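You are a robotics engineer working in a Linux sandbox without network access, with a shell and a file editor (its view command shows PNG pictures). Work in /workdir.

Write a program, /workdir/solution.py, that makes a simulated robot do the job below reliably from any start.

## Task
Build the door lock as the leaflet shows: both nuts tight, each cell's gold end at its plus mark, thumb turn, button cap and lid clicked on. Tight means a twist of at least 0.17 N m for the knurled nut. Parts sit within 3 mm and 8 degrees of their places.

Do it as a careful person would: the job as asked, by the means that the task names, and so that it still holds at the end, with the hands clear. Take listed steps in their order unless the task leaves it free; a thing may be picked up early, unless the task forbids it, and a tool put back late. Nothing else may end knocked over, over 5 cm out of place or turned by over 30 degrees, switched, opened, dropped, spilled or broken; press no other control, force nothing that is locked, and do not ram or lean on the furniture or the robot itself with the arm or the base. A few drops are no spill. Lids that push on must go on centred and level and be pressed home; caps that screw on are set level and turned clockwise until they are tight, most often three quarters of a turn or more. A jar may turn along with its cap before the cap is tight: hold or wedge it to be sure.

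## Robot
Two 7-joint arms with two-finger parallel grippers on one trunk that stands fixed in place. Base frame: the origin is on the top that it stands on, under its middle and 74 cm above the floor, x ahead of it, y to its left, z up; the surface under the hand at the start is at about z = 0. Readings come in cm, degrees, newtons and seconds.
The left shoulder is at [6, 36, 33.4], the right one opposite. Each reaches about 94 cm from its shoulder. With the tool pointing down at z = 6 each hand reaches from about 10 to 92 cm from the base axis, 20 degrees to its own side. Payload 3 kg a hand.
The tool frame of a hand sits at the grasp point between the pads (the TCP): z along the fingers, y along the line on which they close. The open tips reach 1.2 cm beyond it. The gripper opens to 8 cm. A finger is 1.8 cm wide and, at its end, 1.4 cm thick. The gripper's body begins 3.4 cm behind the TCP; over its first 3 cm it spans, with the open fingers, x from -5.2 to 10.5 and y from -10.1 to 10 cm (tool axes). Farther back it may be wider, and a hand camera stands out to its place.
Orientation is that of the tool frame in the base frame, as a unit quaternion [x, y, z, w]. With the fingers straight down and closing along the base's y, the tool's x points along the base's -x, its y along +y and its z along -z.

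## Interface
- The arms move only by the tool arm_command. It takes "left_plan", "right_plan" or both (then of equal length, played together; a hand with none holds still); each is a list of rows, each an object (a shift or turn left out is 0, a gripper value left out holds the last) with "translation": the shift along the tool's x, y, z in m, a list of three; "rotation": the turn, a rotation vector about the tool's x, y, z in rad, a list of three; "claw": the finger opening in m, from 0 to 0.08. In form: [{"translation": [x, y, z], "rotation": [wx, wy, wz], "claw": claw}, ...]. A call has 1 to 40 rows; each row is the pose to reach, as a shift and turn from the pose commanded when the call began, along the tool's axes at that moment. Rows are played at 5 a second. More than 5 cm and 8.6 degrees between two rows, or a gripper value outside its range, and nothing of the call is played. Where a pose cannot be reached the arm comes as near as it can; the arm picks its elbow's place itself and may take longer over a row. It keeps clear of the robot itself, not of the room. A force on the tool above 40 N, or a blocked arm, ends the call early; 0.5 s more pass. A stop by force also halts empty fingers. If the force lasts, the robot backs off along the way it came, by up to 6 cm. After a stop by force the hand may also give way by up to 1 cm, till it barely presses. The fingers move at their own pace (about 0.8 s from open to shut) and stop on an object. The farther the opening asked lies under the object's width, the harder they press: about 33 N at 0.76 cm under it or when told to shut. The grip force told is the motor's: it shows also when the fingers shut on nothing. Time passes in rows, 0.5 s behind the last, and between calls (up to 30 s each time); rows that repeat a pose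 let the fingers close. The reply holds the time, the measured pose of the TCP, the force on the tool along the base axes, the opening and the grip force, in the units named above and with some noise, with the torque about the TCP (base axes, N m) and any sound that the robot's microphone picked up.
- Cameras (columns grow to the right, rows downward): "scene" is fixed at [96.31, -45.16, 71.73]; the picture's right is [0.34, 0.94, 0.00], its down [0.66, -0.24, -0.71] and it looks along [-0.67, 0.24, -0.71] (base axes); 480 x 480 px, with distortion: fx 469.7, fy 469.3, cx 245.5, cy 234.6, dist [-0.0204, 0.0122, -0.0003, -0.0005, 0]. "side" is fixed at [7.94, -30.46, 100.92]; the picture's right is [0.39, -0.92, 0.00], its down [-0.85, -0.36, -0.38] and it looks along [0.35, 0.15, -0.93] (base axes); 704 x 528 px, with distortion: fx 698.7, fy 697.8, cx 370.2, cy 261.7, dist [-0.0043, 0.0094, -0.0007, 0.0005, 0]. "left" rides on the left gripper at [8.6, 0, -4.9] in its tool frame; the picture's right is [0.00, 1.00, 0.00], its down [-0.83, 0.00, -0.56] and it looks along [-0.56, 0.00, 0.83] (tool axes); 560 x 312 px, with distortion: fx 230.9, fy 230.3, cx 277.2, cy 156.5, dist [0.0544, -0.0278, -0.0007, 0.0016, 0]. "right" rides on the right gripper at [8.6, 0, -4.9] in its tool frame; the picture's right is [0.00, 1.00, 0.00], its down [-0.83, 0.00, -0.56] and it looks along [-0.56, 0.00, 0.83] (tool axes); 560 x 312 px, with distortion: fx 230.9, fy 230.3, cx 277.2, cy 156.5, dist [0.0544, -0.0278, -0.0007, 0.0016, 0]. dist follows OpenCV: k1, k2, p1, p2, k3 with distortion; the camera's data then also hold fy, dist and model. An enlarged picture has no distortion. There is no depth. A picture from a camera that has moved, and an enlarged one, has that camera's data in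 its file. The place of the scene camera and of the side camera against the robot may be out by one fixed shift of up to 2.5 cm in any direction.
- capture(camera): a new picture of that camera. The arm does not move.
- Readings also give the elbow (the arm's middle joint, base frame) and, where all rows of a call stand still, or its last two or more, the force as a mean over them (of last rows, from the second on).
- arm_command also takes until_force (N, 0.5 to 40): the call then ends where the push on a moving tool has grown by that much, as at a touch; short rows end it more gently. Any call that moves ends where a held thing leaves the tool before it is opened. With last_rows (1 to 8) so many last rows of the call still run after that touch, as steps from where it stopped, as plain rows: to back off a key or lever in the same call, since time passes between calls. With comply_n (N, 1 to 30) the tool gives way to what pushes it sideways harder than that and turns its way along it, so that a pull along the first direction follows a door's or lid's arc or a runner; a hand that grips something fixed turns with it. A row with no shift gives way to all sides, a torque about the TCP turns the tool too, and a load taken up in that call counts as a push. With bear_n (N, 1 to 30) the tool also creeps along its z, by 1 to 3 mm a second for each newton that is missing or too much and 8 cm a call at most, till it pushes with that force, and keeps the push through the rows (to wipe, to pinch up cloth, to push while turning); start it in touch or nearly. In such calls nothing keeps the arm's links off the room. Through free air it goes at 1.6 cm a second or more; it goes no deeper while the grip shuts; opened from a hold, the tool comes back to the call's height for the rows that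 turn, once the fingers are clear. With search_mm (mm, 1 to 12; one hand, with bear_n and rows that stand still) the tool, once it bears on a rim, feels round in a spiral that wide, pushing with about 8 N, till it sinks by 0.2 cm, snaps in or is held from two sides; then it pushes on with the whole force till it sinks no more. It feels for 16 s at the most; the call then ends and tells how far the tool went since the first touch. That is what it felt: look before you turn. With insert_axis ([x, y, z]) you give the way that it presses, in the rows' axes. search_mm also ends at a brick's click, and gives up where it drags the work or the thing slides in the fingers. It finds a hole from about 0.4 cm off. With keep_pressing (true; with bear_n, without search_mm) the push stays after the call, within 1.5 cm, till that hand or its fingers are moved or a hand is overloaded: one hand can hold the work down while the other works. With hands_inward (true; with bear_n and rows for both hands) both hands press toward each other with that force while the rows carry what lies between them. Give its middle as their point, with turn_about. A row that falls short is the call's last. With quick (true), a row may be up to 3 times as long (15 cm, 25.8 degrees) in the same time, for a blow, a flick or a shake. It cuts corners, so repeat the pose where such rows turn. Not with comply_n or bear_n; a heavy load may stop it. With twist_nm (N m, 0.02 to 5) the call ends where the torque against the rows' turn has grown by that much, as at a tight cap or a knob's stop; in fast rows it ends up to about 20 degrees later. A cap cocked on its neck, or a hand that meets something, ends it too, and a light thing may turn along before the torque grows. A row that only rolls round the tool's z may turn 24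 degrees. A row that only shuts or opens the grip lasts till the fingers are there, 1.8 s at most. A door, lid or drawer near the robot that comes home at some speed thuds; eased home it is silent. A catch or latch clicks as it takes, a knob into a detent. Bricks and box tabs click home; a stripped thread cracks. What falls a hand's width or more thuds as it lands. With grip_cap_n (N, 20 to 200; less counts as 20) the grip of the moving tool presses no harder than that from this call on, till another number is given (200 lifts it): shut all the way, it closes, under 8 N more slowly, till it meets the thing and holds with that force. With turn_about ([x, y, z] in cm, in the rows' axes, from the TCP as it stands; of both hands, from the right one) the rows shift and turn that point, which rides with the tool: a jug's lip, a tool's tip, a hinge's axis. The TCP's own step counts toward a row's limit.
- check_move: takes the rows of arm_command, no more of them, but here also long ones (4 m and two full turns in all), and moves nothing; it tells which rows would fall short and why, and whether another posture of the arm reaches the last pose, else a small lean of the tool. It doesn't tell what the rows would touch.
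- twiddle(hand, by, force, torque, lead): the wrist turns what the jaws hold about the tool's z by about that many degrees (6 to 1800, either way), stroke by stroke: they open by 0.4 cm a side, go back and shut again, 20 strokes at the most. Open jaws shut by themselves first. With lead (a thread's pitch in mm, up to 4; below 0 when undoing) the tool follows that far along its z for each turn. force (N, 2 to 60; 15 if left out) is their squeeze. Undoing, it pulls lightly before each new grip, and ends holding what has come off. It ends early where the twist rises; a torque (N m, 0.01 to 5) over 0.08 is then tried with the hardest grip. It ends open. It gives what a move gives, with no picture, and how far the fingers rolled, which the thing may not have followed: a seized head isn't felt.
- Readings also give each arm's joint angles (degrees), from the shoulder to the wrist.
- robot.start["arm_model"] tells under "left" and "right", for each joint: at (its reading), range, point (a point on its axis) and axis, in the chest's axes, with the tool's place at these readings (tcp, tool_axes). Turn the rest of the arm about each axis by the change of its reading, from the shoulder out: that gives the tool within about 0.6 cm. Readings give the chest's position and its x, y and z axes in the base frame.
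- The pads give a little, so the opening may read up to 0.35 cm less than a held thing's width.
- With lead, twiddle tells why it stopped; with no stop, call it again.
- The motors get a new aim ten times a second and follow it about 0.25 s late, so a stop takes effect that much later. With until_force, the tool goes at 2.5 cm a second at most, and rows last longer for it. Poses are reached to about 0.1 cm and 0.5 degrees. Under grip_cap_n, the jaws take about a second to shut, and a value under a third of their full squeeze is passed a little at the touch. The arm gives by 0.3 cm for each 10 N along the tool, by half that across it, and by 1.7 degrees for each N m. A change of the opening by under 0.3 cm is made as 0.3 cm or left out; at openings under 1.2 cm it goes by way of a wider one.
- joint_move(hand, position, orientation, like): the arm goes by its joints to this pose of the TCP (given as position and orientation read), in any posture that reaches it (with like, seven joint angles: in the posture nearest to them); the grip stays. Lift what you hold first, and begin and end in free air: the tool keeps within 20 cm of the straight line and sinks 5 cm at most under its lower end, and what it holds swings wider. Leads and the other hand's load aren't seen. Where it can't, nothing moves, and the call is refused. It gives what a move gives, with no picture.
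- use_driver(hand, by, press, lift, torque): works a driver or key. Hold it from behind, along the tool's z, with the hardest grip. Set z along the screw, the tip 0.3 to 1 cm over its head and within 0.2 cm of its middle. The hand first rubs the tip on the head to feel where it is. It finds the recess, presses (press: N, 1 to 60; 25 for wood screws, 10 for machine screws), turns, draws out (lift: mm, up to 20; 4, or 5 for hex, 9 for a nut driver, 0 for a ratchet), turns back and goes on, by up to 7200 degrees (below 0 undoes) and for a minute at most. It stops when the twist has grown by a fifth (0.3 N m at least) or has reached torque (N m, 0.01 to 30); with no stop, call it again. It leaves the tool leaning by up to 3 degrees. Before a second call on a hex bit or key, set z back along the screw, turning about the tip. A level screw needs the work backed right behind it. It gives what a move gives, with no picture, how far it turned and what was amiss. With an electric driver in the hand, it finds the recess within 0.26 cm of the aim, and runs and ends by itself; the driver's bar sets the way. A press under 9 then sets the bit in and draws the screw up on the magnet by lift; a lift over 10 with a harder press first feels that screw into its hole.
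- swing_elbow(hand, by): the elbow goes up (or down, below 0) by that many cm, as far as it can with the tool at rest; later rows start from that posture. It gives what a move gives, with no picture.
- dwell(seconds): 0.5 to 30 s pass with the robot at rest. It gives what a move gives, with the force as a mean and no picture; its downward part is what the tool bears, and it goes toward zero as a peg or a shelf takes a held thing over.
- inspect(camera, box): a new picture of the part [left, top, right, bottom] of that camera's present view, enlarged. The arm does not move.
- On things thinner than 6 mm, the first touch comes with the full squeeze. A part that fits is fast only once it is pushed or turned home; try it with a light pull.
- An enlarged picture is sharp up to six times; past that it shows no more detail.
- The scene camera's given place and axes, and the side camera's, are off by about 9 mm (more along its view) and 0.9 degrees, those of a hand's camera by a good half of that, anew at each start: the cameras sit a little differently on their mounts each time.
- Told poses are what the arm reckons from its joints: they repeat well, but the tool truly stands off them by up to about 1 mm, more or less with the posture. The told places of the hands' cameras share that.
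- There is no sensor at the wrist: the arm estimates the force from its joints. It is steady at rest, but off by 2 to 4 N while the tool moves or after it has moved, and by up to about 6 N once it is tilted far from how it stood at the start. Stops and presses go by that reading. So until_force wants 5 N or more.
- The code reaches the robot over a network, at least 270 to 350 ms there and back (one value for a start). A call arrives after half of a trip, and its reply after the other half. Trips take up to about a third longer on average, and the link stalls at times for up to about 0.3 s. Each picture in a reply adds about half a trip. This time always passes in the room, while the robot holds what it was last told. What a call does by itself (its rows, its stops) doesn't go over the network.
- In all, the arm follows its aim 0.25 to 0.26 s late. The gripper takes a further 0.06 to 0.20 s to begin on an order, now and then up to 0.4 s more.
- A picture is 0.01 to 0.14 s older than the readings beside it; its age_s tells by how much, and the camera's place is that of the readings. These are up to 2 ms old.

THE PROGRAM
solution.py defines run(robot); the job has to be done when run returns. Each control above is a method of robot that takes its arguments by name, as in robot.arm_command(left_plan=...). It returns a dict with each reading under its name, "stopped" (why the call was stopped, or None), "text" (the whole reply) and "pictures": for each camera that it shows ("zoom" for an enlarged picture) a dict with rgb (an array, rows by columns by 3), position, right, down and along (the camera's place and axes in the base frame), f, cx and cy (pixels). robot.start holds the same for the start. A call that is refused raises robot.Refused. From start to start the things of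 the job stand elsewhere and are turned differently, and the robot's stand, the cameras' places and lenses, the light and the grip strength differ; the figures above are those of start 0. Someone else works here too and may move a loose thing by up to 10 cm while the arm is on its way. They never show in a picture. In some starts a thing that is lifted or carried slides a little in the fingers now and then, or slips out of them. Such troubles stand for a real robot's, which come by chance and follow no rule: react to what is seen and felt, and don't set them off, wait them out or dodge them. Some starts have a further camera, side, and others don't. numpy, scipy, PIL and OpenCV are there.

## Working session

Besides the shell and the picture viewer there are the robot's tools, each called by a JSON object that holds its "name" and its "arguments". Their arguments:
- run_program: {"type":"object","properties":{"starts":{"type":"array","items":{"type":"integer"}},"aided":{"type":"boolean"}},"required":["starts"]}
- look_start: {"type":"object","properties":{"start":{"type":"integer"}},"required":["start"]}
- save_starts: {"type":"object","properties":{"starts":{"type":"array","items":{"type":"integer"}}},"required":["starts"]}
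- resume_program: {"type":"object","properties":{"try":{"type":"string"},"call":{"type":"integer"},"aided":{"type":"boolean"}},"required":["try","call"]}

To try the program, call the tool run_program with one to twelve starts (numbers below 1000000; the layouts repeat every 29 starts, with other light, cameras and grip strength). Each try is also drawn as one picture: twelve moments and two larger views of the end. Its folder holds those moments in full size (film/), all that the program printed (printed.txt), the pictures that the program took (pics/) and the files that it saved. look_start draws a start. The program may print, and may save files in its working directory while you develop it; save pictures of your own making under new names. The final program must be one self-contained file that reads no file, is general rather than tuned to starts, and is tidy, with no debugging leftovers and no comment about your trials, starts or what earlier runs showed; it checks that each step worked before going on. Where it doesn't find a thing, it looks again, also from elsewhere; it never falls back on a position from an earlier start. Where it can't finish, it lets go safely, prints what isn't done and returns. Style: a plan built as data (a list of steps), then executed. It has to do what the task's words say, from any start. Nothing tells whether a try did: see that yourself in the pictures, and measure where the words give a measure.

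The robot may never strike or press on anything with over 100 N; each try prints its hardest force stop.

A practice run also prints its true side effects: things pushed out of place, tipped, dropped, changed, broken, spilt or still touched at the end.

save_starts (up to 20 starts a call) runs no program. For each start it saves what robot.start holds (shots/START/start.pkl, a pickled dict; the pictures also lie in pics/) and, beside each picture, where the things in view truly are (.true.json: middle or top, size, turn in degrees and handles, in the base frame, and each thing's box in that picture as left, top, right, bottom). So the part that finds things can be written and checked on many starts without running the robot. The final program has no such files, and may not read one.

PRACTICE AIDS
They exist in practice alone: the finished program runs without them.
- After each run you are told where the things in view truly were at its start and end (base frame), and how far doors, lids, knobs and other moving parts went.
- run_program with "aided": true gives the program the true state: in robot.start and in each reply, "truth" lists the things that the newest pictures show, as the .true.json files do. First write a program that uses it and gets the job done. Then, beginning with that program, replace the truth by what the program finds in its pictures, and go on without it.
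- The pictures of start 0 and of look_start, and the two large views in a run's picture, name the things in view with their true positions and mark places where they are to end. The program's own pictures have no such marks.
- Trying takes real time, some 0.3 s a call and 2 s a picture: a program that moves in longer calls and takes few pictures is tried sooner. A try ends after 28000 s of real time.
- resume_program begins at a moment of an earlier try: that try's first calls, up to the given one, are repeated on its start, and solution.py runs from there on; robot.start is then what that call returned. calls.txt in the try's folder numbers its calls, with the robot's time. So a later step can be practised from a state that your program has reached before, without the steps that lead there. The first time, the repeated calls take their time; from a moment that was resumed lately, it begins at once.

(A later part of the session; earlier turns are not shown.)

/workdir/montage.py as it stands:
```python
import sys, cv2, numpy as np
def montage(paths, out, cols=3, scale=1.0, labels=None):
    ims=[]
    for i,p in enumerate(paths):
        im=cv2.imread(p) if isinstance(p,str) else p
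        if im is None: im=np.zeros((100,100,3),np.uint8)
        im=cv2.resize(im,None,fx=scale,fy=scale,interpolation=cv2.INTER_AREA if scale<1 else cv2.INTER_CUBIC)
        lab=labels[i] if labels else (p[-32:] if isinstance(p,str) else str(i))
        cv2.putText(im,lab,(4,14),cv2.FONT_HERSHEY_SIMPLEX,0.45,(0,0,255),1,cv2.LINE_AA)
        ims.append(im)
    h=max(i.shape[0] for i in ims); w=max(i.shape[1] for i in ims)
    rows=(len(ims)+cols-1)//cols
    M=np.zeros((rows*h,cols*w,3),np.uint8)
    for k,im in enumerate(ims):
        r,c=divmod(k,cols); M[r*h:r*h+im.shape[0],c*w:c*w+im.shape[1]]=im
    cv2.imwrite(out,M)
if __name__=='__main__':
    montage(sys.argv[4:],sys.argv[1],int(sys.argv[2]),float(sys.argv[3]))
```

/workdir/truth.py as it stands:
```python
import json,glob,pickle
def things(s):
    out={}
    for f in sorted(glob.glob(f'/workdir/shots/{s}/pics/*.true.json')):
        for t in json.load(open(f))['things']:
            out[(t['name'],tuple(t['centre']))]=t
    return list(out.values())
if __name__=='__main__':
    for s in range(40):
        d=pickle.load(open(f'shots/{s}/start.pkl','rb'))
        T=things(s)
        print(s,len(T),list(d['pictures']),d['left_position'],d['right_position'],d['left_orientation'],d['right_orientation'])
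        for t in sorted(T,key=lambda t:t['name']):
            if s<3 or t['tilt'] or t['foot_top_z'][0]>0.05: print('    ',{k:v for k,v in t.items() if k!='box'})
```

```bash
cd /workdir && cat src/g_carry.py src/h_look.py
```

```text
# ---------------------------------------------------------------- choosing hand, grip and posture

@dataclass
class Reach:
    """How a hand comes down to a part that stands, or is to stand, at `part`, and how far it can roll there."""
    cost: float
    part: np.ndarray
    above: np.ndarray = None
    opening: float = 0.0
    roll: float = 0.0


@dataclass(eq=False)
class Carry:
    """One way to take a thing up and set it down. `hold` is the tool's pose in the thing's frame."""
    cost: float
    hand: str
    thing: Thing
    hold: np.ndarray
    width: float
    take: Reach
    put: Reach = None
    clicks: int = 0
    turned: float = 0.0


def raised(T, height):
    """The tool drawn back to this height, along its own axis unless that is too flat."""
    back = -T[:3, 2]
    way = np.r_[back[:2] / max(back[2], norm(back[:2])), 1]
    return shift(*way * (height - T[2, 3])) @ T


def lowest(tool, boxes):
    return tool[2, 3] + np.minimum(boxes[:, 0] * tool[2, :3], boxes[:, 1] * tool[2, :3]).sum(1).min()


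def hand_gap(tool, boxes, points):
    """The least gap between the hand's boxes and the points or the table."""
    local = apply(inv(tool), points)
    local = local[(np.abs(local) < 13).all(1)]
    out = np.maximum(boxes[:, None, 0] - local, local - boxes[:, None, 1])
    return min((norm(out.clip(0)) + out.max(-1).clip(None, 0)).min(initial=9), 3 * lowest(tool, boxes))


def holding(grip, yaw, lean=0.0, back=0.0):
    """The tool's pose in the frame of a thing on the table: leant, set back, and raised till the tips clear the table."""
    tool = pose(grip.centre, yaw) @ shift(back) @ POINTING_DOWN @ turn(y=lean) @ shift(z=grip.depth - TIP)
    return shift(z=max(0, 0.22 - lowest(tool, hand_boxes(grip.width + 1.8)[3:]))) @ tool


@cache
def holds(kind, grip, lean, back):
    """The tool's poses for a grip and slant in which the pads still meet the full width, and the hand meets nothing else."""
    def span(tool):
        x, y, z = apply(inv(tool), kind.skin).T
        between_pads = y[(np.abs(x) < 0.8) & (z < TIP - 0.2)]
        return np.ptp(between_pads) if len(between_pads) else 0

    found = []
    for yaw in (yaw for yaw in grip.yaws if yaw < kind.period):
        tools = (shift(z=up) @ holding(grip, yaw, lean, back) for up in np.arange(0, 0.8, 0.1))
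        tool = next((tool for tool in tools if hand_gap(tool, hand_boxes(grip.width + 0.7), kind.skin) > 0.1), None)
        if tool is not None and span(tool) > max(span(holding(grip, yaw)) - 0.05, grip.width - 0.4):
            found.append(tool)
    return found


SLANTS = ((0, 0), (15, 0), (0, 0.45), (15, 0.45), (25, 0), (25, 0.6), (35, 0), (35, 0.5), (25, 1.2), (45, 0), (45, 0.5),
          (53, 0), (53, 0.5))


class Planner:
    def __init__(self, room, bench):
        self.room, self.bench = room, bench
        self.failed = []

    def shun(self, carry):
        """Makes later plans differ from one that did not work."""
        self.failed += [(carry.hand, reach.part @ carry.hold) for reach in (carry.take, carry.put)]

    def descent(self, hand, tool, height):
        """The cost of the best way straight down to a tool pose, and the postures at its start and end."""
        best = np.inf, None, None
        if len(self.room.choices(hand, tool)[0]):
            choices, costs = self.room.choices(hand, raised(tool, height))
            for q, cost in zip(choices[:18:3], costs[:18:3]):
                if cost < best[0] - 1:
                    way = follow(hand, q, tool, 3)
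                    best = min(best, (self.room.strain(hand, way).max(), q, way[-1]), key=lambda option: option[0])
        return best

    def free_roll(self, hand, q, tool, boxes, points):
        """How far the hand can roll on from a posture, in steps of ROUND."""
        angles = np.arange(0, 151, ROUND)
        strains = self.room.strain(hand, q + np.outer(angles, np.eye(7)[6]))
        free = [strain < np.inf and hand_gap(tool @ turn(z=a), boxes, points) > 0.1 for a, strain in zip(angles, strains)]
        return ROUND * ((free + [False]).index(False) - 1)

    def reach(self, hand, thing, at, hold, width, spares, sink=0.0):
        """The best Reach to a thing at a pose, among the turns in which the thing looks the same.

        A thing that is to `sink` on a thread needs room for the hand to roll, down to that depth.
        """
        points = self.bench.skin(at[:3, 3], 12, [thing])
        best = Reach(np.inf, at)
        for yaw in np.arange(0, 360, thing.kind.period if tilt_of(at) < 3 else 360):
            part = at @ pose(yaw=yaw)
            gaps = [hand_gap(part @ hold, hand_boxes(width + spare, width), points) for spare in spares]
            spare, gap = next(((s, g) for s, g in zip(spares, gaps) if g > 0.4), (spares[-1], gaps[-1]))
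            crowding = 0.6 / gap + (spare < spares[0]) if gap > 0.03 else np.inf
            crowding += 4 * sum(h == hand and norm(untwist(inv(T) @ part @ hold) * [8, 8, 8, 1, 1, 1]) < 25 for h, T in self.failed)
            if crowding + 2 < best.cost:
                (cost, above, down), roll = self.descent(hand, part @ hold, thing.kind.lift + 2 * abs((part @ hold)[2, 0])), 0
                if sink and cost + crowding < best.cost:
                    roll = self.free_roll(hand, down, shift(z=-sink) @ part @ hold, hand_boxes(width + spare), points)
                    cost += 500 / roll - 3 if roll > 40 else np.inf
                if cost + crowding < best.cost:
                    best = Reach(cost + crowding, part, above, width + spare, roll)
        return best

    def takes(self, thing, at, grips, slants, hands=HANDS):
        """Every way to take a thing up from a pose, as Carry with no place to go."""
        found = []
        for grip, (lean, back), hand in itertools.product(grips, slants, hands):
            for hold in holds(thing.kind, grip, lean, back):
                take = self.reach(hand, thing, at, hold, grip.width, (1.8, 1.2, 0.7))
                if take.cost < np.inf:
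                    extra = abs(lean) / 8 + 2 * abs(back) + 2 * (grip is not thing.kind.grips[0])
                    found.append(Carry(take.cost + extra, hand, thing, hold, grip.width, take))
        return sorted(found, key=lambda carry: carry.cost)

    def deliver(self, takes, goal, sink=0.0):
        """The best of these ways to take a thing that also sets it down at the goal."""
        best = None
        for take in takes:
            if best is None or take.cost + 2 < best.cost:
                put = self.reach(take.hand, take.thing, goal, take.hold, take.width, (0.9, 0.5), sink)
                if take.cost + put.cost < (np.inf if best is None else best.cost):
                    best = replace(take, cost=take.cost + put.cost, put=put)
        return best

    def fitting(self, step, seat):
        """The hands, grips and slants with which a part can be brought to its seat; the hand leans only where it must."""
        thing = Thing(step.kind, seat)
        for leans in [(0,)] if step.finish else [(0,), (15, -15)]:
            ways = [(hand, grip, (lean, 0)) for hand in HANDS for grip in thing.kind.grips for lean in leans if grip.fits
                    and any(self.reach(hand, thing, seat, hold, grip.width, (0.5,), step.sink).cost < np.inf
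                            for hold in holds(thing.kind, grip, lean, 0))]
            if ways:
                return ways
        return []

    def direct(self, step, thing, at, seat, ways):
        """A Carry from a pose straight to the seat."""
        takes = [take for hand, grip, slant in ways for take in self.takes(thing, at, [grip], [slant], [hand])]
        return self.deliver(sorted(takes, key=lambda carry: carry.cost), seat, step.sink)

    def free_spots(self, thing, margin=2):
        """Clear places on the table near the base, the best for both hands first."""
        base = self.bench.first(BASE).at
        spots = apply(base, list(itertools.product(range(-42, 43, 3), range(-15, 19, 3), [0])))
        others = self.bench.skin(base[:3, 3], 70, [thing])
        clear = np.minimum(cdist(spots[:, :2], others[::3, :2]).min(1), spots[:, 0] - 18) - thing.kind.radius
        awkward = sum(np.abs(norm((spots - s)[:, :2]) - 50) for s in SHOULDER.values()) / 6 - np.minimum(clear, 6)
        chosen = []
        for k in np.argsort(awkward):
            if clear[k] > margin and all(norm(spots[k] - spot) > 7 for spot in chosen):
                chosen.append(spots[k])
        return chosen

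    def relay(self, step, thing, seat, ways):
        """A Carry to a free place from which the thing can be taken to its seat."""
        found = []
        for lean, back in SLANTS:
            found += self.takes(thing, thing.at, thing.kind.grips, sorted({(lean, back), (-lean, -back)}))
            takes, best = sorted(found, key=lambda carry: carry.cost)[:6], None
            if takes and takes[0].cost > 11 + lean / 5 and (lean, back) != SLANTS[-1]:
                continue
            for count, spot in enumerate(self.free_spots(thing)[:12] if takes else []):
                for yaw in np.arange(0, thing.kind.period, 45):
                    there = pose(spot, yaw + yaw_of(seat))
                    first = self.deliver(takes, there)
                    if first and (best is None or first.cost + 6 < best.cost):
                        second = self.direct(step, thing, there, seat, ways)
                        if second and (best is None or first.cost + second.take.cost < best.cost):
                            best = replace(first, cost=first.cost + second.take.cost)
                if best and best.cost < 16 + 3 * count:
                    break
            if best:
                return best
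            found = [take for take in found if take not in takes]
        return None

    def tipped(self, take):
        """The pose over the origin in which a thing held like this is best let go to come upright, and its cost."""
        options = []
        for lean in range(-32, 65, 4):
            tool = tool_at((0, 0, 0), 0, lean)
            at = tool @ inv(take.hold)
            bottom = apply(at, take.thing.kind.points)[:, 2].min()
            height = max(-bottom, 0.3 - lowest(tool, hand_boxes(take.width + 1)))
            fall = 4 * (bottom + height) + 2 * (apply(at, take.thing.kind.middle)[2] + height)
            options.append((tilt_of(at @ take.thing.kind.rest) / 3 + fall + abs(lean) / 20, shift(*-at[:2, 3], height) @ at))
        return min(options, key=lambda option: option[0])

    def righting(self, thing):
        """A Carry to a free place that turns a fallen thing as far toward upright as the table lets the hand lean."""
        slants = [(lean, back * np.sign(lean)) for lean in (-24, -15, 15, 30, 40) for back in (0, -0.4)]
        takes = self.takes(thing, thing.at, thing.kind.grips, [(0, 0), *slants])
        options = sorted(((take, *self.tipped(take)) for take in takes), key=lambda option: option[0].cost / 3 + option[1])
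        spots = self.free_spots(thing, 5)[:8]
        for take, _, at in options[:12]:
            carries = list(filter(None, (self.deliver([take], pose(spot, yaw) @ at)
                                         for spot in spots for yaw in range(0, 360, 45))))
            if carries:
                return min(carries, key=lambda carry: carry.cost)
        return None

    def aside(self, carry):
        """The same Carry, to a free place on the table or else back to where it began."""
        spots = self.free_spots(carry.thing)
        ways = (self.deliver([replace(carry, cost=0)], pose(spot, yaw))
                for spot in spots for yaw in np.arange(0, carry.thing.kind.period, 90))
        return next(filter(None, ways), replace(carry, put=carry.take))


# ---------------------------------------------------------------- looking round

LOOSE = sorted((RACK, *PARTS), key=lambda kind: -kind.radius)


class Station:
    """The robot at its table: moves the hands about and keeps track of what lies where."""

    def __init__(self, robot):
        self.room, self.bench = Room(), Bench()
        self.link = Link(robot, self.room)
        self.arms = {hand: Arm(hand, self.link, self.room) for hand in HANDS}
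        self.surveyed = False

    @property
    def base(self):
        return self.bench.first(BASE)

    # -- moving

    def rise(self, arm, height=CLEAR_HEIGHT):
        if arm.at[2, 3] < height - 0.5:
            arm.line(raised(arm.aim, height + 2 * abs(arm.aim[2, 0])))

    def waits(self, hand):
        return np.abs(JOINT_WEIGHT * (self.room.posture[hand] - self.room.parked[hand])).max() < 15

    def park(self, arm):
        if not self.waits(arm.name):
            self.rise(arm)
            arm.travel(self.room.parked[arm.name])

    def go(self, arm, posture):
        if not arm.load:
            self.rise(arm)
        self.park(self.arms[OTHER[arm.name]])
        arm.travel(posture)

    def go_look(self, point, distances, hands=HANDS, yaws=range(0, 360, 45), leans=(30, 15, 0)):
        """Brings a hand's camera over a point, and gives that arm."""
        options = []
        for hand, distance, lean, yaw in itertools.product(hands, distances, leans, yaws):
            tool = tool_at((0, 0, 0), yaw + yaw_of(self.base.at), lean)
            tool = shift(*(point - apply(tool @ MOUNT, [0, 0, distance]))) @ tool
            q, cost = self.room.choices(hand, tool)
            if len(q):
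                options.append((cost[0] + (yaw % 180 > 0) + abs(leans[0] - lean) / 8 + 3 * self.waits(hand), hand, q[0]))
        if not options:
            raise Trouble('no hand can look there')
        _, hand, q = min(options, key=lambda option: option[0])
        self.go(self.arms[hand], q)
        return self.arms[hand]

    # -- seeing

    def view(self, arm, picture, thing):
        """A picture with the solids that may hide parts of a thing in it."""
        return picture, [*self.bench.solids(thing.xy, thing.kind.radius + 10, [thing]),
                         *placed(finger_solids(arm.width), picture.tool)]

    def in_sight(self, arm, picture, points, without=()):
        """Which points show well in a hand's picture."""
        eye = picture.at[:3, 3]
        local = apply(inv(picture.at), points)
        clear = picture.inside(picture.pixels(local), 3) & (norm(local[:, :2]) < 1.4 * local[:, 2])
        clear &= norm((points - eye)[:, :2]) < 1.3 * (eye - points)[:, 2]
        solids = [*self.bench.solids(eye, 99, without), *self.room.tall, *placed(finger_solids(arm.width), picture.tool)]
        clear[clear] = ~blocked(eye, points[clear], solids) & ~self.room.hides(eye, points[clear], arm.name)
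        return clear

    def shows(self, arm, picture, thing):
        """The share of a thing's top that would show in the picture; none if the picture's border cuts it."""
        if not picture.inside(picture.project(thing.surround(0))).all():
            return 0.0
        top = apply(thing.at, np.vstack(list(probes(thing.kind)[0].values())) + [0, 0, 0.05])
        return self.in_sight(arm, picture, top, [thing]).mean()

    def examine(self, arm, thing, margin=1.0):
        """Takes a close look at where a thing is thought to be and sets its pose right; tells whether it is there."""
        picture = arm.close_up(thing.surround(margin + thing.strayed / 2))
        kinds = sorted(thing.kind.part.lies if thing.strayed else [thing.kind], key=lambda kind: kind is not thing.kind)
        LAST[:] = []
        found = identify(self.view(arm, picture, thing), kinds, pose((*thing.xy, self.bench.ground(thing)), yaw_of(thing.at)))
        trace('examine', thing.kind.name, thing.at[:3, 3], yaw_of(thing.at), found and round(tilt_of(found[0].rest)), [f'{tilt_of(k.rest):.0f}:{e:.2f}/{s:.2f}' for k, e, s, *_ in LAST], truly(self.link, thing.kind.part, found[1] @ found[0].rest if found else thing.at))
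        if found:
            thing.kind, thing.at = found
        return bool(found)

    def notice(self, arm):
        """Forgets the things that have left their places in the hand's view, and adds those that are lacking."""
        picture = arm.picture()
        for thing in [t for t in self.bench.things if t.kind.part in PARTS and not t.fitted]:
            unlike = likeness(picture, thing.kind, thing.at) < 0.4 or abs(thing.at[2, 3] - self.bench.ground(thing)) > 0.3
            if unlike and self.shows(arm, picture, thing) > 0.9 and not self.examine(arm, thing):
                self.bench.forget(thing)
        eye = picture.at[:3, 3]
        picture.account_for([*self.bench.solids(eye, 99), *self.room.tall, *placed(finger_solids(arm.width), picture.tool)])
        for part in filter(self.bench.lacks, LOOSE):
            hits = [(score + 0.1 * (kind is part), Thing(kind, at)) for kind in (part.lies if self.surveyed else [part])
                    for score, at in spot(picture, kind, eye, 1.3 * eye[2], self.bench.lacks(part) + 2,
                                          usable=lambda points: self.in_sight(arm, picture, points)) if score > 0.36]
            tried = []
            for score, thing in sorted(hits, key=lambda hit: -hit[0]):
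                if (self.bench.lacks(part) and all(norm(thing.xy - xy) > 1.2 for xy in tried) and self.bench.has_room(thing)
                        and self.shows(arm, picture, thing) > 0.75):
                    tried.append(thing.xy)
                    trace('  hit', part.name, tilt_of(thing.kind.rest), score)
                    thing.strayed = self.surveyed
                    if self.examine(arm, thing) and self.bench.has_room(thing):
                        self.bench.things.append(thing)
                        picture.account_for(thing.solids)
        return picture

    def search(self, kinds, around):
        """Looks over the table, near a point first and then again from other heights, till none of these kinds is lacking."""
        grid = apply(self.base.at, list(itertools.product(range(-66, 67, 3), range(-33, 43, 3), [0.7])))
        grid = grid[~blocked(np.array([*self.base.xy, 999]), grid, self.base.solids + self.room.tall)]
        grid = grid[cdist(grid, list(SHOULDER.values())).min(1) < 95]
        for distances in ((30, 35), (23, 40)):
            unseen = grid
            while len(unseen) > len(grid) / 60 and any(map(self.bench.lacks, kinds)):
                worth = (cdist(unseen, unseen) < 18) @ np.exp(-norm(unseen[:, :2] - around[:2]) / 20)
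                target = unseen[worth.argmax()]
                unseen = unseen[norm(unseen - target) > 6]
                with suppress(Trouble):
                    arm = self.go_look(target, distances)
                    trace('station', arm.name, apply(inv(self.base.at), target), self.link.readings['t'])
                    unseen = unseen[~self.in_sight(arm, self.notice(arm), unseen)]

    # -- getting to know the place

    def survey(self):
        """Finds the base, the leaflet and the parts, and tells at which end of each slot the plus mark is."""
        leaflet = self.find_base()
        for arm in sorted(self.arms.values(), key=lambda arm: self.waits(arm.name)):
            plus_ends = next(filter(None, (self.calibrate(arm, way) for way in (0, 15, 30))), None)
            if not plus_ends:
                raise Trouble(f'the {arm.name} camera does not show the base clearly')
            self.notice(arm)
        self.room.tall = [LEAFLET_STAND.moved(self.base.at @ leaflet)]
        self.search(LOOSE, self.base.xy)
        self.surveyed = True
        return plus_ends

    def find_base(self):
        """Finds the base in any picture and makes sure of it from above; tells the leaflet's pose in its frame."""
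        pictures, guesses = [Picture(data) for data in self.link.robot.start['pictures'].values()], []
        for attempt in range(6):
            guesses += [hit for picture in pictures for hit in spot(picture, BASE, (35, 0), 55)[:1]]
            guesses.sort(key=lambda hit: hit[0])
            trace('base', [round(g[0], 2) for g in guesses])
            pictures = []
            with suppress(Trouble):
                if not guesses or guesses[-1][0] < 0.65 - 0.05 * attempt:
                    pictures = self.draw_back(15 * attempt)
                    continue
                guess = guesses.pop()[1]
                self.bench.things = [Thing(BASE, guess, True)]
                self.room.furnish(guess, BEHIND_BASE.moved(guess))
                pictures = [self.go_look(apply(guess, [0, 13, 0]), (38, 44), yaws=range(10 * attempt, 360, 45)).picture()]
                base = self.locate(pictures[0], BASE, guess, 6)
                leaflet = self.locate(pictures[0], LEAFLET, base @ shift(y=26), 12)
                trace('leaflet', untwist(inv(base) @ leaflet))
                self.base.at = base
                self.room.furnish(base, LEAFLET_STAND.moved(leaflet))
                return inv(base) @ leaflet
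        raise Trouble('the base and the leaflet are not to be found')

    def draw_back(self, swing):
        """Takes the hands up and outward, and gives new pictures from all cameras."""
        for arm in self.arms.values():
            arm.travel(folded(arm.q[0] + swing * np.sign(SHOULDER[arm.name][1]), *FOLDS[3]))
        return [Picture(self.link.call('capture', camera=name)['pictures'][name]) for name in self.link.robot.start['pictures']]

    def locate(self, picture, kind, guess, reach):
        """The pose of a large thing that stands within reach of a guess and is turned about the same."""
        hiding = placed(finger_solids(8), picture.tool)
        fits = [(*fit([(picture, hiding)], kind.solids, at, (3, 2, 0.3, 1, 1, 4), kind.radius / 12), score)
                for score, at in spot(picture, kind, guess[:3, 3], reach, 2, yaw_of(guess) + np.arange(-10, 11, 5))]
        trace('locate', kind.name, [(untwist(inv(guess) @ f[0])[[0, 1, 5]].round(1).tolist(), round(f[1], 2), round(f[2], 2)) for f in fits])
        at, edges, colours = max(fits, key=lambda item: item[1] * item[2], default=(None, 0, 0))
        if edges < 0.45 or colours < 0.3:
            raise Trouble(f'the {kind.name} is not in view')
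        return pose((*at[:2, 3], 0), yaw_of(at))

    def calibrate(self, arm, way):
        """Finds how the camera sits on the hand, from the fingers and the level base, and reads the plus marks."""
        with suppress(Trouble):
            self.go_look(self.base.at[:3, 3], (23, 27), [arm.name], range(way, 360, 45))
            arm.grip(7)
            whole = arm.picture()
            arm.mount, _ = mount_by_fingers(whole, arm.width)
            whole.at = whole.tool @ MOUNT @ arm.mount
            base = self.locate(whole, BASE, self.base.at, 5)
            holder, works = (arm.close_up(apply(base, [(x * side, y, 2) for x in (0, 11) for y in (-6, 6)])) for side in (-1, 1))
            marks = arm.close_up(apply(arm.at, np.vstack([m.points for m in finger_marks(arm.width)])))
            views = [(picture, placed(finger_solids(arm.width), picture.tool)) for picture in (whole, holder, works)]
            for _ in range(3):
                arm.mount, fingers = mount_by_fingers(marks, arm.width, arm.mount)
                for picture, _ in views:
                    picture.at = picture.tool @ MOUNT @ arm.mount
                seen, edges = fit(views, BASE.solids, base, (1, 1, 1, 2, 2, 3))
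                arm.mount = mount_by_base(whole, seen)
                base = whole.tool @ MOUNT @ arm.mount @ inv(whole.at) @ seen
            gold = [[sample(shade(holder, 'gold'), holder.project(apply(seen, plus_mark(slot, end)))[None]).mean()
                     for end in (1, -1)] for slot in SLOTS]
            lead = np.array(gold) @ [1, -1]
            trace('calibrated', arm.name, untwist(arm.mount), base[:3, 3], yaw_of(base), seen[2, 3], fingers, edges, lead)
            if fingers > 0.35 and edges > 0.6 and np.abs(lead).min() > 0.25:
                self.base.at = pose((*base[:2, 3], 0), yaw_of(base))
                return np.sign(lead).tolist()
        return None
```

```bash
cd /workdir && cat src/i_steps.py src/j_work.py; cat exp/dev.py exp/full.py
```

```text
# ---------------------------------------------------------------- the leaflet's steps

@dataclass
class Step:
    """A part and its seat in the base's frame.

    The part meets its guides `entry` above the seat and is let go `stop` above it. `finish` is what makes it fast.
    """
    kind: Kind
    seat: np.ndarray
    entry: float
    finish: str = ''
    stop: float = 0.0

    @property
    def sink(self):
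        """How far the part goes down on a thread."""
        return self.stop if self.finish == 'screw' else 0.0


COVER_SEAT = shift(4.3, 0, DECK)
COVER_TOP = DECK + 3.4


def leaflet_steps(plus_ends):
    """The plan, for a holder with its plus marks at these ends (1 or -1 along y)."""
    return [*(Step(CELL, pose((x, 0, DECK), 90 - 90 * end), 1.0, 'press', 0.5) for x, end in zip(SLOTS, plus_ends)),
            Step(BUZZER, shift(*RING, DECK), 0.4),
            Step(BOLT, shift(BOLT_PIN[0] + 2.14, BOLT_PIN[1], DECK), 1.05),
            Step(BOARD, shift(1.3, -3.22, 2.2), 0.75),
            Step(MOTOR, shift(*CRADLE, DECK), 0.4),
            Step(LARGE_GEAR, shift(*SPINDLE, 2.2), 4.55),
            Step(SMALL_GEAR, shift(*POST, 2.2), 1.75),
            Step(COVER, COVER_SEAT, 5.1),
            *(Step(NUT, shift(*stud, COVER_TOP), 0.9, 'screw', 0.6) for stud in STUDS),
            Step(CAP, COVER_SEAT @ shift(*STEM, 3.4), 0.65, 'click'),
            Step(TURN, shift(*SPINDLE, DECK + 4.6), 0.5, 'click'),
            Step(LID, shift(-6.3, 0, DECK), 3.4, 'click')]


# ---------------------------------------------------------------- handling the parts
# How far a pose may be off its guess, along and about the axes.

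LYING = (0.4, 0.4, 0.04, 0.05, 0.05, 5)
STANDING = (0.2, 0.2, 0.15, 0.05, 0.05, 0.3)
HELD_LEVEL = (0.5, 0.1, 0.5, 0.1, 0.1, 2)
HELD_TILTED = (0.5, 0.1, 0.5, 2, 12, 3)
SEATED = (0.3, 0.3, 0.3, 3, 3, 4)
NEARBY = np.vstack([np.zeros(3), circle(0, 0, 0, 0.13, 6), circle(0, 0, 0, 0.26, 10)])
NUT_TORQUE_NM = (0.21, 0.3)
NUT_LEAD = 0.1 / 360


class Builder(Station):
    """Carries out the steps. `carry` is what a hand holds now, with the hold as last seen."""

    def __init__(self, robot):
        super().__init__(robot)
        self.planner = Planner(self.room, self.bench)
        self.carry = None

    def do(self, step):
        """Fits one part; after a trouble it clears the hands, looks for what has gone and plans anew."""
        self.planner.failed, seated = [], None
        for _ in range(16):
            carry = None
            try:
                self.clear_hands()
                while self.bench.gaps:
                    self.search(PARTS, self.bench.gaps.pop())
                if seated and seated.thing in self.bench.things:
                    self.go(self.arms[seated.hand], seated.put.above)
                else:
                    carry, direct = self.plan(step)
                    trace('==', step.kind.name, 'direct' if direct else 'righting' if carry.thing.fallen else 'relay', carry.hand, carry.cost, carry.width, np.degrees(np.arccos(-carry.hold[2, 2])), self.link.readings['t'])
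                    self.take(carry)
                    if not direct:
                        self.set_down(sure=not carry.thing.fallen)
                        continue
                    seated = self.fit_in(step)
                return self.finish(step, seated)
            except Trouble as trouble:
                print(f'Trouble with the {step.kind.name}: {trouble}.')
                if carry:
                    self.planner.shun(carry)
        raise Impasse(f'the {step.kind.name} could not be fitted')

    def plan(self, step):
        """A Carry for the step's part, and whether it leads to the seat or to a better place on the table."""
        seat = self.base.at @ step.seat @ shift(z=step.stop)
        ways = self.planner.fitting(step, seat)
        for _ in range(2):
            if not self.bench.loose(step.kind):
                self.search([step.kind], self.base.xy)
            things = sorted(self.bench.loose(step.kind), key=lambda thing: thing.fallen)
            carries = list(filter(None, (self.planner.direct(step, t, t.at, seat, ways) for t in things if not t.fallen)))
            if carries:
                return min(carries, key=lambda carry: carry.cost), True
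            for thing in things:
                carry = self.planner.righting(thing) if thing.fallen else self.planner.relay(step, thing, seat, ways)
                if carry:
                    return carry, False
                self.bench.forget(thing)
        raise Impasse(f'no hand can take the {step.kind.name}' if things else f'the {step.kind.name} is not to be found')

    # -- taking and putting

    def take(self, carry):
        arm, thing, kind = self.arms[carry.hand], carry.thing, carry.thing.kind

        def confirm():
            if thing in self.bench.things and not self.examine(arm, thing):
                self.bench.forget(thing)
            if thing not in self.bench.things or thing.kind is not kind or norm(apply(thing.at - carry.take.part, kind.points)).max() > 2:
                raise Trouble('it does not lie as it did')

        self.go(arm, carry.take.above)
        arm.grip(carry.take.opening)
        thing.at = carry.take.part
        self.notice(arm)
        confirm()
        tool = thing.at @ carry.hold
        self.approach(arm, raised(tool, max(thing.points[:, 2].max() + TIP + 1, tool[2, 3] + 2.5)))
        if thing.strayed:
            confirm()
        view = self.view(arm, arm.close_up(thing.surround(0.3)), thing)
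        at, edges = fit([view], thing.kind.solids, thing.at, LYING)
        trace('near', untwist(inv(thing.at) @ at), edges, truly(self.link, kind.part, at @ kind.rest))
        if edges < 0.35:
            self.bench.forget(thing)
            raise Trouble('it is not under the hand')
        thing.at, tool = at, at @ carry.hold
        if hand_gap(tool, hand_boxes(carry.take.opening), self.bench.skin(thing.xy, 12, [thing])) < -0.1:
            raise Trouble('there is no room for the fingers')
        self.approach(arm, tool)
        width = arm.grip(0)
        self.carry = replace(carry, width=width)
        arm.load = max(EMPTY_HAND, norm(apply(inv(carry.hold), thing.kind.points)).max() + 1)
        trace('grip', untwist(inv(tool) @ arm.at), width, carry.width, arm.reading('grip_force'))
        if not -0.2 - 0.14 * carry.width < width - carry.width < 0.3:
            self.let_go(arm, carry.take.opening, at)
            raise Trouble('the fingers did not get it right')
        self.rise(arm, thing.kind.lift)

    def approach(self, arm, goal):
        if arm.line(goal, 0.5, until_force=12):
            raise Trouble('the hand met something')

    def look_in_hand(self, arm):
        """Sets the hold right by a picture, since a part may lie off the middle or slide in the fingers."""
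        carry, thing = self.carry, self.carry.thing
        if abs(arm.width - carry.width) > 0.2 + 0.1 * carry.width:
            raise Trouble('it has slipped')
        thing.at = arm.at @ inv(carry.hold)
        view = self.view(arm, arm.close_up(thing.surround(0.5)), thing)
        tool, solids = view[0].tool, placed(thing.kind.solids, inv(carry.hold))
        level, tilted = (fit([view], solids, tool, spread, 0.55) for spread in (HELD_LEVEL, HELD_TILTED))
        seen, edges = tilted if tilted[1] > level[1] + 0.08 else level
        trace('in hand', untwist(inv(tool) @ level[0]), level[1], untwist(inv(tool) @ tilted[0]), tilted[1], arm.width)
        if edges < 0.4:
            raise Trouble('it lies askew in the fingers')
        carry.hold = carry.hold @ inv(seen) @ tool

    def let_go(self, arm, opening, at):
        self.carry.thing.at, self.carry, arm.load = at, None, 0.0
        arm.grip(opening)

    def set_down(self, sure):
        """Puts the held thing on the table. Unless it is sure to stay as it is put, it has to be found again."""
        arm, thing, put = self.arms[self.carry.hand], self.carry.thing, self.carry.put
        self.go(arm, put.above)
        with suppress(Trouble):
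            self.look_in_hand(arm)
        goal = put.part @ self.carry.hold
        self.approach(arm, shift(z=1.5) @ goal)
        arm.line(shift(z=-0.1) @ goal, 0.2, until_force=8)
        trace('set down', (arm.at - goal)[:3, 3], arm.reading('force'))
        self.let_go(arm, put.opening, put.part)
        if not sure:
            self.bench.forget(thing)
        self.rise(arm)

    def clear_hands(self):
        """Puts aside what a hand still holds, or notes that it has gone."""
        if self.carry:
            arm, thing = self.arms[self.carry.hand], self.carry.thing
            if arm.width < 0.3:
                trace('DROPPED', thing.kind.name, arm.at[:3, 3], [(T[:3, 3].round(1).tolist(), t) for T, t in true_now(self.link, thing.kind.part)])
                self.let_go(arm, 0, pose((*arm.at[:2, 3], 0)))
                self.bench.forget(thing)
            else:
                self.rise(arm, thing.kind.lift)
                self.carry = self.planner.aside(self.carry)
                self.set_down(sure=False)

    # -- fitting

    def host(self, step):
        """What the step's part is set on, and that thing's pose in the base's frame."""
        return (self.bench.first(COVER), COVER_SEAT) if step.kind is CAP else (self.base, np.eye(4))

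    def fit_in(self, step):
        """Brings the held part into its seat, lets it go and gives the Carry that did so."""
        carry, arm = self.carry, self.arms[self.carry.hand]
        host, home = self.host(step)
        self.go(arm, carry.put.above)
        carry.clicks = self.link.clicks
        for _ in range(2):
            place = self.line_up(arm, step, host, inv(self.base.at @ home) @ carry.put.part)
            if self.lower(arm, step, place):
                break
            arm.line(shift(z=step.entry + 0.5) @ arm.aim, 0.5)
        else:
            raise Trouble('it does not go into its seat')
        if step.sink:
            place[:2, 3] = (arm.at @ inv(carry.hold))[:2, 3]
            self.stroke(arm, place, carry)
        self.let_go(arm, carry.put.opening, shift(z=-step.stop) @ place)
        carry.thing.fitted = True
        return carry

    def line_up(self, arm, step, host, seat):
        """Holds the part near its seat, sees both in one view and brings it over the seat; tells where to let it go."""
        over = shift(z=step.entry - step.stop)
        aside = max(0.0, 2 * (step.kind.radius - 3.8))
        arm.line(shift(z=1.3) @ over @ host.at @ seat @ self.carry.hold @ shift(x=-aside))
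        self.look_in_hand(arm)
        seen, edges = fit([self.view(arm, arm.picture(), host)], host.kind.solids, host.at, STANDING)
        trace('host', untwist(inv(host.at) @ seen), edges)
        place = (seen if edges > 0.35 else host.at) @ seat
        place = pose(place[:3, 3], yaw_of(place))
        if aside:
            arm.line(shift(z=1.3) @ over @ place @ self.carry.hold)
        self.approach(arm, shift(z=0.4) @ over @ place @ self.carry.hold)
        trace('over seat', untwist(inv(arm.aim) @ arm.at), arm.reading('force'))
        return place

    def lower(self, arm, step, place):
        """Lowers the part by feel; where it catches, tries the places round about. Tells whether it got down."""
        goal, level, untried = place @ self.carry.hold, np.inf, []
        while True:
            stopped = arm.line(shift(z=goal[2, 3] - 0.1 - arm.aim[2, 3]) @ arm.aim, 0.12, until_force=8)
            off = (arm.at - goal)[:3, 3]
            trace('down', stopped, off, arm.reading('force'), truly(self.link, step.kind, place))
            if arm.width < 0.3:
                raise Trouble('it has slipped')
            if off[2] < (0.5 if step.kind is CELL else 0.2 if step.sink else 0.3):
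                return True
            if off[2] < level - 0.15:
                level, untried = off[2], [shift(*off + near + [0, 0, 0.25]) @ goal for near in NEARBY]
            if not untried:
                return False
            arm.path([shift(*off + [0, 0, 0.25]) @ goal] + [untried.pop(0)] * 2)

    def finish(self, step, carry):
        """Makes a seated part fast, draws the hand back and looks at the result."""
        arm, fast = self.arms[carry.hand], True
        if step.finish == 'screw':
            fast = self.screw(arm, step, carry)
        elif step.finish:
            fast = self.press(arm, carry.thing, carry.clicks + (step.finish == 'click'))
        self.rise(arm)
        host, home = self.host(step)
        seat = inv(self.base.at @ home) @ shift(z=-step.stop) @ carry.put.part
        carry.thing.at = host.at @ seat
        arms = itertools.chain([arm], (self.go_look(carry.thing.at[:3, 3], (distance,)) for distance in (22, 30)))
        if not any(self.is_seated(looking, carry.thing, host, seat) for looking in arms):
            self.bench.forget(carry.thing)
            raise Trouble('it is not in its seat')
        if not fast:
            raise Trouble('it is not fast')

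    def press(self, arm, thing, clicks):
        """Presses a part with the shut fingertips; tells whether it went down and the clicks have been heard."""
        top = tool_at(apply(thing.at, [0, 0, thing.kind.height + TIP]), yaw_of(arm.aim @ POINTING_DOWN))
        arm.line(shift(z=1.3) @ top)
        arm.grip(0)
        for across, force in ((0, 27), (0.4, 30), (-0.4, 30), (0, 35)):
            arm.line(top @ shift(across, 0, 1.5), 0.1, until_force=force)
            trace('pressed', (arm.at - top)[:3, 3], arm.reading('force'), self.link.clicks - clicks, truly(self.link, thing.kind, thing.at))
            if (arm.at - top)[2, 3] < 0.32 and self.link.clicks >= clicks:
                return True
            arm.line(shift(z=1.0) @ top, 0.5)
        return False

    def stroke(self, arm, nut, carry):
        """Turns the gripped nut clockwise about its axis; tells by how much, and whether it stalled."""
        start, roll = arm.aim, carry.put.roll
        stalled = arm.path([nut @ pose((0, 0, -angle * NUT_LEAD), -angle) @ inv(nut) @ start
                            for angle in np.linspace(0, roll, 2 + int(roll / 8))[1:]],
                           twist_nm=float(np.clip(0.009 * arm.reading('grip_force'), *NUT_TORQUE_NM)))
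        turned = untwist(inv(start) @ arm.at)[5]
        carry.turned += turned
        trace('stroke', turned, stalled, (arm.at - nut)[:3, 3], arm.reading('force'), arm.reading('ft_torque'), arm.width, truly(self.link, NUT, nut))
        return turned, stalled

    def screw(self, arm, step, carry):
        """Turns the nut down stroke by stroke; tells whether it stands the twist, with fresh grips as well."""
        nut, stalls, limit = carry.thing.at, 0, carry.turned + 1.5 * step.sink / NUT_LEAD
        arm.grip(carry.put.opening)
        while carry.turned < limit:
            height = max(step.sink - carry.turned * NUT_LEAD, 0)
            start = shift(z=height) @ nut @ holding(NUT.grips[0], 0)
            arm.roll(untwist(inv(arm.aim) @ start)[5])
            arm.line(start)
            held = arm.grip(0) > NUT.grips[0].width - 0.7
            turned, stalled = self.stroke(arm, nut, carry) if held else (0, False)
            stalls = stalled * (1 + stalls * (turned < 30))
            arm.grip(carry.put.opening)
            if not held or stalls >= (2 if height < 0.07 else 5):
                trace('screwed', carry.turned, stalls, self.link.readings['t'])
                return held
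        return False

    def is_seated(self, arm, thing, host, seat):
        """Whether a close look shows a part in its seat on the host, and the right way round."""
        picture = arm.close_up(thing.surround(4))
        seen, _ = fit([self.view(arm, picture, host)], host.kind.solids, host.at, STANDING, 0.25)
        at, edges = fit([self.view(arm, picture, thing)], thing.kind.solids, seen @ seat, SEATED)
        off = untwist(inv(seen @ seat) @ at)
        colours, reversed_colours = (likeness(picture, thing.kind, at @ way) for way in EITHER_WAY)
        trace('seated', off, edges, colours, reversed_colours, truly(self.link, thing.kind, host.at @ seat))
        return edges > 0.45 and colours > max(0.35, reversed_colours - 0.15) and np.all(np.abs(off) < (0.5, 0.5, 0.6, 7, 7, 8))


def run(robot):
    builder = B[0] = Builder(robot)
    left = leaflet_steps((1, 1, 1, 1))
    try:
        left = leaflet_steps(builder.survey())
        while left:
            builder.do(left[0])
            left.pop(0)
    except (Trouble, Impasse) as trouble:
        print(f'Stopped: {trouble}.')
    with suppress(Trouble):
        builder.clear_hands()
    for arm in builder.arms.values():
        with suppress(Trouble):
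            builder.park(arm)
    print('Not done: ' + ', '.join(step.kind.name for step in left) if left else 'The lock is built.')

import pickle, time as _time, traceback
LOG=[]; NOTE=['']; CALLS=[0]
def said(link): return ' | '.join(l for l in link.readings['text'].split('\n') if not l.startswith(('t:','left_','right_','chest','left joints','right joints')))[:400]
def _f(a):
    if isinstance(a,np.ndarray): return '['+' '.join(f'{x:.2f}' for x in a.ravel())+']'
    return f'{a:.2f}' if isinstance(a,(float,np.floating)) else str(a)
_TR=open('trace.txt','w')
def trace(*a): print(f'{CALLS[0]}:',*map(_f,a),file=_TR,flush=True); NOTE[0]=a[0]
_call=Link.call
def _logged(self,control,**k):
    CALLS[0]+=1
    try: r=_call(self,control,**k)
    except Refusal as e:
        CALLS[0]-=1; trace('REFUSED',control,str(e)[-70:],np.array(k.get('position',[0.])),np.array(k.get('like',[0.]))); raise
    if r.get('heard') or r.get('stopped') and 'as much as was asked' not in str(r['stopped']): trace('   >>',control,r.get('heard'),str(r.get('stopped'))[:200])
    for c,p in r.get('pictures',{}).items():
        LOG.append(dict(call=CALLS[0],cam=k.get('camera'),box=k.get('box'),pic=dict(p,rgb=cv2.imencode('.png',p['rgb'])[1]),read={a:b for a,b in self.readings.items() if a not in('pictures','arm_model')},state=STATE()))
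    return r
Link.call=_logged
B=[None]
def STATE():
    b=B[0]
    return b and dict(things=[(t.kind.name,t.at.copy(),t.fitted,t.kind.part.lies.index(t.kind)) for t in b.bench.things],mount={h:a.mount.copy() for h,a in b.arms.items()})
def save(): pickle.dump(LOG,open('log.pkl','wb'))
_KIND={'dead bolt':BOLT,'round buzzer':BUZZER,'worm motor':MOTOR,'large gear':LARGE_GEAR,'small gear':SMALL_GEAR,'circuit board':BOARD,'lock cover':COVER,'teal cell':CELL,'knurled nut':NUT,'thumb turn':TURN,'red button cap':CAP,'battery lid':LID}
def truth_things(robot):
    out={}
    for t in robot.start['truth']:
        if t['name'] in _KIND:
            k=_KIND[t['name']]; z=t['centre'][2]-t['size'][2]/2; T=pose((*t['centre'][:2],z if z>.12 else 0),t['yaw'])
            out[tuple(t['centre'])]=Thing(k,T@shift(-1.12) if k is MOTOR else T)
    return list(out.values())
def true_now(link,kind):
    out=[]
    for t in link.readings.get('truth',[]):
        if _KIND.get(t['name']) is kind.part:
            T=pose(t['centre'],t['yaw'])@shift(z=-t['size'][2]/2); out.append((T@shift(-1.12) if kind is MOTOR else T,t.get('tilt',0)))
    return out
def truly(link,kind,at):
    c=true_now(link,kind)
    if not c: return ''
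    T,tilt=min(c,key=lambda T:norm((T[0]-at)[:3,3])); d=(at-T)[:3,3]
    return f"{'TRUE' if norm(d)<1.2 else 'FALSE'} {_f(d)} {wrap(yaw_of(at)-yaw_of(T),kind.period):.0f} tilt {tilt}"
def _tinit(self,*a): Exception.__init__(self,*a); trace('   !! trouble:',*a)
Trouble.__init__=_tinit

_run=run
def run(robot):
    c0=_time.process_time()
    for c,p in robot.start['pictures'].items(): LOG.append(dict(call=-1-len(LOG),cam=c,box=None,pic=dict(p,rgb=cv2.imencode('.png',p['rgb'])[1]),read={a:v for a,v in robot.start.items() if a not in('pictures','arm_model')},state=None))
    try: _run(robot)
    except Exception: trace(traceback.format_exc()); print('CRASH',traceback.format_exc()[-300:])
    save(); trace('END cpu',_time.process_time()-c0)
```

```bash
cd /workdir && cat summ.py && ls runs/025_start1 && sed -n 215,232p runs/025_start1/calls.txt | cut -c1-420 && grep -nE '^(2[0-3][0-9]):' runs/025_start1/trace.txt | cut -c1-260
```

```text
import sys,glob,re,collections
for d in sorted(glob.glob(f'/workdir/runs/{int(sys.argv[1]):03d}_*')):
    try: T=open(d+'/trace.txt').read().splitlines()
    except FileNotFoundError: print(d,'no trace'); continue
    out=[]
    for l in T:
        m=re.match(r'(\d+): *(.*)',l)
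        if not m: continue
        c,t=m.groups()
        if t.startswith('== '): w=re.match(r'== (.*) (direct|relay|righting) (\w)',t); out.append({'direct':'','relay':'>','righting':'^'}[w[2]]+w[1].replace('large ','L').replace('small ','S').replace('button ','').replace('thumb ','')+'@'+c*(w[2]=='righting'))
        elif t.startswith('!! ') and 'can look there' not in t: out.append(f'[{c} {t[12:60]}]')
        elif t.startswith('DROPPED'): out.append(f'[{t[:90]}]')
        elif t.startswith('>>') and ('thud' in t or 'crack' in t or 'force' in t): out.append(f'[{c} {t[3:70]}]')
        elif t.startswith('screwed'): out.append('s'+t.split()[1][:-3])
        elif t.startswith(('END','Traceback')): out.append(f'{c}:{t[:14]}')
    print(d.split('/')[-1],' '.join(out).replace('@ ',' '),'|',open(d+'/printed.txt').read().strip().splitlines()[-1][:80],'\n')
calls.txt
film
film.png
log.pkl
pics
printed.txt
solution.py
trace.txt
215 368.7 s arm_command
216 370.2 s arm_command
217 372.3 s arm_command
218 374.1 s joint_move
219 375.7 s arm_command
220 376.1 s inspect
221 376.7 s capture
222 378.2 s arm_command
223 380.8 s arm_command
224 382.2 s arm_command
225 384.6 s arm_command
226 386.3 s arm_command
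227 387.6 s arm_command
228 389.9 s arm_command
229 391.1 s arm_command
230 392.2 s joint_move
231 393.3 s arm_command
232 393.6 s inspect
139:200: host [-0.08 0.05 -0.01 0.01 -0.01 -0.05] 0.70
140:201: over seat [-0.05 -0.02 -0.01 -0.09 0.08 -0.28] [2.10 -0.80 0.80]
141:202: down True [0.02 -0.03 0.22] [1.40 -2.60 2.10] TRUE [0.04 0.16 -0.21] 0 tilt 28
142:206: pressed [-0.02 -0.05 0.07] [1.30 -0.90 0.00] 0 TRUE [-0.06 0.16 -0.01] 0 tilt 11
143:208: seated [-0.06 -0.05 -0.15 -0.60 -0.06 -2.43] 0.69 0.97 0.50 TRUE [-0.12 0.08 0.00] 0 tilt 11
144:208: == buzzer direct left 9.74 1.40 0.00 354.40
145:212: examine buzzer [39.50 -33.09 0.00] -1.70 0 ['0:0.99/1.19'] TRUE [-0.04 -0.03 -0.05] -5 tilt 0
146:214: near [-0.05 -0.01 -0.03 -0.00 0.00 -0.06] 0.99 TRUE [-0.09 -0.04 -0.08] -5 tilt 0
147:216: grip [0.03 0.00 -0.01 -0.23 0.00 0.10] 1.27 1.40 [41.10]
148:220: in hand [-0.09 -0.00 0.03 -0.00 0.00 0.06] 0.80 [-0.08 -0.00 -0.00 0.09 1.92 -0.23] 0.91 1.27
149:221: host [-0.04 0.05 -0.06 0.01 -0.00 0.02] 0.86
150:222: over seat [-0.00 -0.06 -0.02 0.11 0.18 -0.12] [-0.20 -1.30 0.90]
151:223: down True [0.04 -0.07 0.42] [-0.90 -0.50 0.20] TRUE [0.00 0.12 -0.41] -5 tilt 2
152:225: down False [-0.01 0.01 0.04] [-1.00 0.80 3.70] TRUE [0.00 0.02 -0.11] -5 tilt 2
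153:227:    >> arm_command None stopped in row 2 (left hand): the force on the tool passed its limit at 95 N (the readings are from after the stop); the commanded pose is now the measured one
154:227:    !! trouble: the left hand did not get where it was sent
155:228:    !! trouble: the left hand did not get where it was sent
156:232: seated [0.07 0.03 -0.09 0.79 1.00 0.07] 0.96 1.00 1.00 TRUE [-0.05 -0.01 -0.05] -5 tilt 0
157:232: == bolt relay left 10.86 2.00 15.00 393.30
158:237: examine bolt [31.09 -42.21 0.00] -88.80 0 ['0:0.82/0.98'] TRUE [0.05 -0.01 -0.05] 0 tilt 0
159:239: near [0.02 -0.03 -0.01 0.00 -0.00 -0.26] 0.88 TRUE [0.02 -0.03 -0.06] 0 tilt 0
```

```bash
cd /workdir; cat grab.py; cat lib.py
```

```text
from lib import *
# grab.py cols scale run:call ...  (raw pictures; +call draws overlay)
ims=[];C={}
for a in sys.argv[3:]:
    r,c=a.split(':'); L=C.setdefault(r,None) or load(r if '_' in r else int(r)); C={r:L}; k=float(sys.argv[2])
    ims.append(draw(L[int(c)],k) if c[0]=='+' else cv2.resize(pic(L[int(c)]).rgb[...,::-1],None,fx=k,fy=k,interpolation=cv2.INTER_CUBIC))
montage(ims,'view/a.png',int(sys.argv[1]),1,sys.argv[3:])
import glob,pickle,sys,json,time
for _f in sorted(glob.glob('/workdir/src/?_*.py')): exec(compile(open(_f).read(),_f,'exec'))
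from montage import montage
from truth import things as _things
KIND={'dead bolt':BOLT,'round buzzer':BUZZER,'worm motor':MOTOR,'large gear':LARGE_GEAR,'small gear':SMALL_GEAR,'circuit board':BOARD,'lock cover':COVER,'teal cell':CELL,'knurled nut':NUT,'thumb turn':TURN,'red button cap':CAP,'battery lid':LID}
def true_pose(t):
    k=KIND[t['name']]; T=pose((*t['centre'][:2],t['centre'][2]-t['size'][2]/2 if t['centre'][2]-t['size'][2]/2>.12 else 0),t['yaw'])
    return T@shift(-1.22+.1) if k is MOTOR else T
def true_things(s):
    th=_things(s); th=th.values() if isinstance(th,dict) else th
    return [(KIND[t['name']],true_pose(t)) for t in th if t['name'] in KIND]
def start(s): return pickle.load(open(f'/workdir/shots/{s}/start.pkl','rb'))
def overlay(pic,solids,T,hiding=(),k=1,gain=.7,im=None,colour=(255,0,255)):
    if im is None: im=cv2.resize((255*(pic.rgb[...,::-1]/255.)**gain).astype('u1'),None,fx=k,fy=k,interpolation=cv2.INTER_CUBIC)
    P,n=outline(pic,solids,T,hiding)
    for p in pic.project(apply(T,P)): cv2.circle(im,(int(((p[0]+.5)*k-.5)*16),int(((p[1]+.5)*k-.5)*16)),9,colour,-1,cv2.LINE_AA,4)
    return im
KINDS={k.name:k for k in (BASE,CELL,BUZZER,BOLT,BOARD,MOTOR,LARGE_GEAR,SMALL_GEAR,COVER,NUT,CAP,TURN,LID,RACK,LEAFLET)}
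def load(run):
    L=pickle.load(open(glob.glob(f'/workdir/runs/{run:03d}_*/log.pkl' if isinstance(run,int) else f'/workdir/runs/{run}/log.pkl')[0],'rb')); out={}
    for e in L: out[e['call']]=e
    return out
def pic(e,mount=None):
    p=Picture(dict(e['pic'],rgb=cv2.imdecode(e['pic']['rgb'],1)))
    if e['cam'] in HANDS: p.tool=p.told@inv(MOUNT); p.tool[:3,3]=e['read'][e['cam']+'_position']; p.at=p.tool@MOUNT@(e['state']['mount'][e['cam']] if mount is None else mount); p.opening=e['read'][e['cam']+'_gripper_width']
    return p
def state(e): return [Thing(KINDS[n].lies[v[0] if v else 0],T,f) for n,T,f,*v in e['state']['things']]
def draw(e,k=1,mount=None):
    p=pic(e,mount); th=[t for t in state(e) if t.kind is not LEAFLET]; im=None; F=placed(finger_solids(p.opening),p.tool) if e['cam'] in HANDS else []
    for t in th: im=overlay(p,t.kind.solids,t.at,[s for u in th if u is not t and norm(u.xy-t.xy)<20 for s in u.solids]+F,k,im=im)
    return overlay(p,finger_marks(p.opening),p.tool,(),k,im=im,colour=(0,255,255)) if F else im
```

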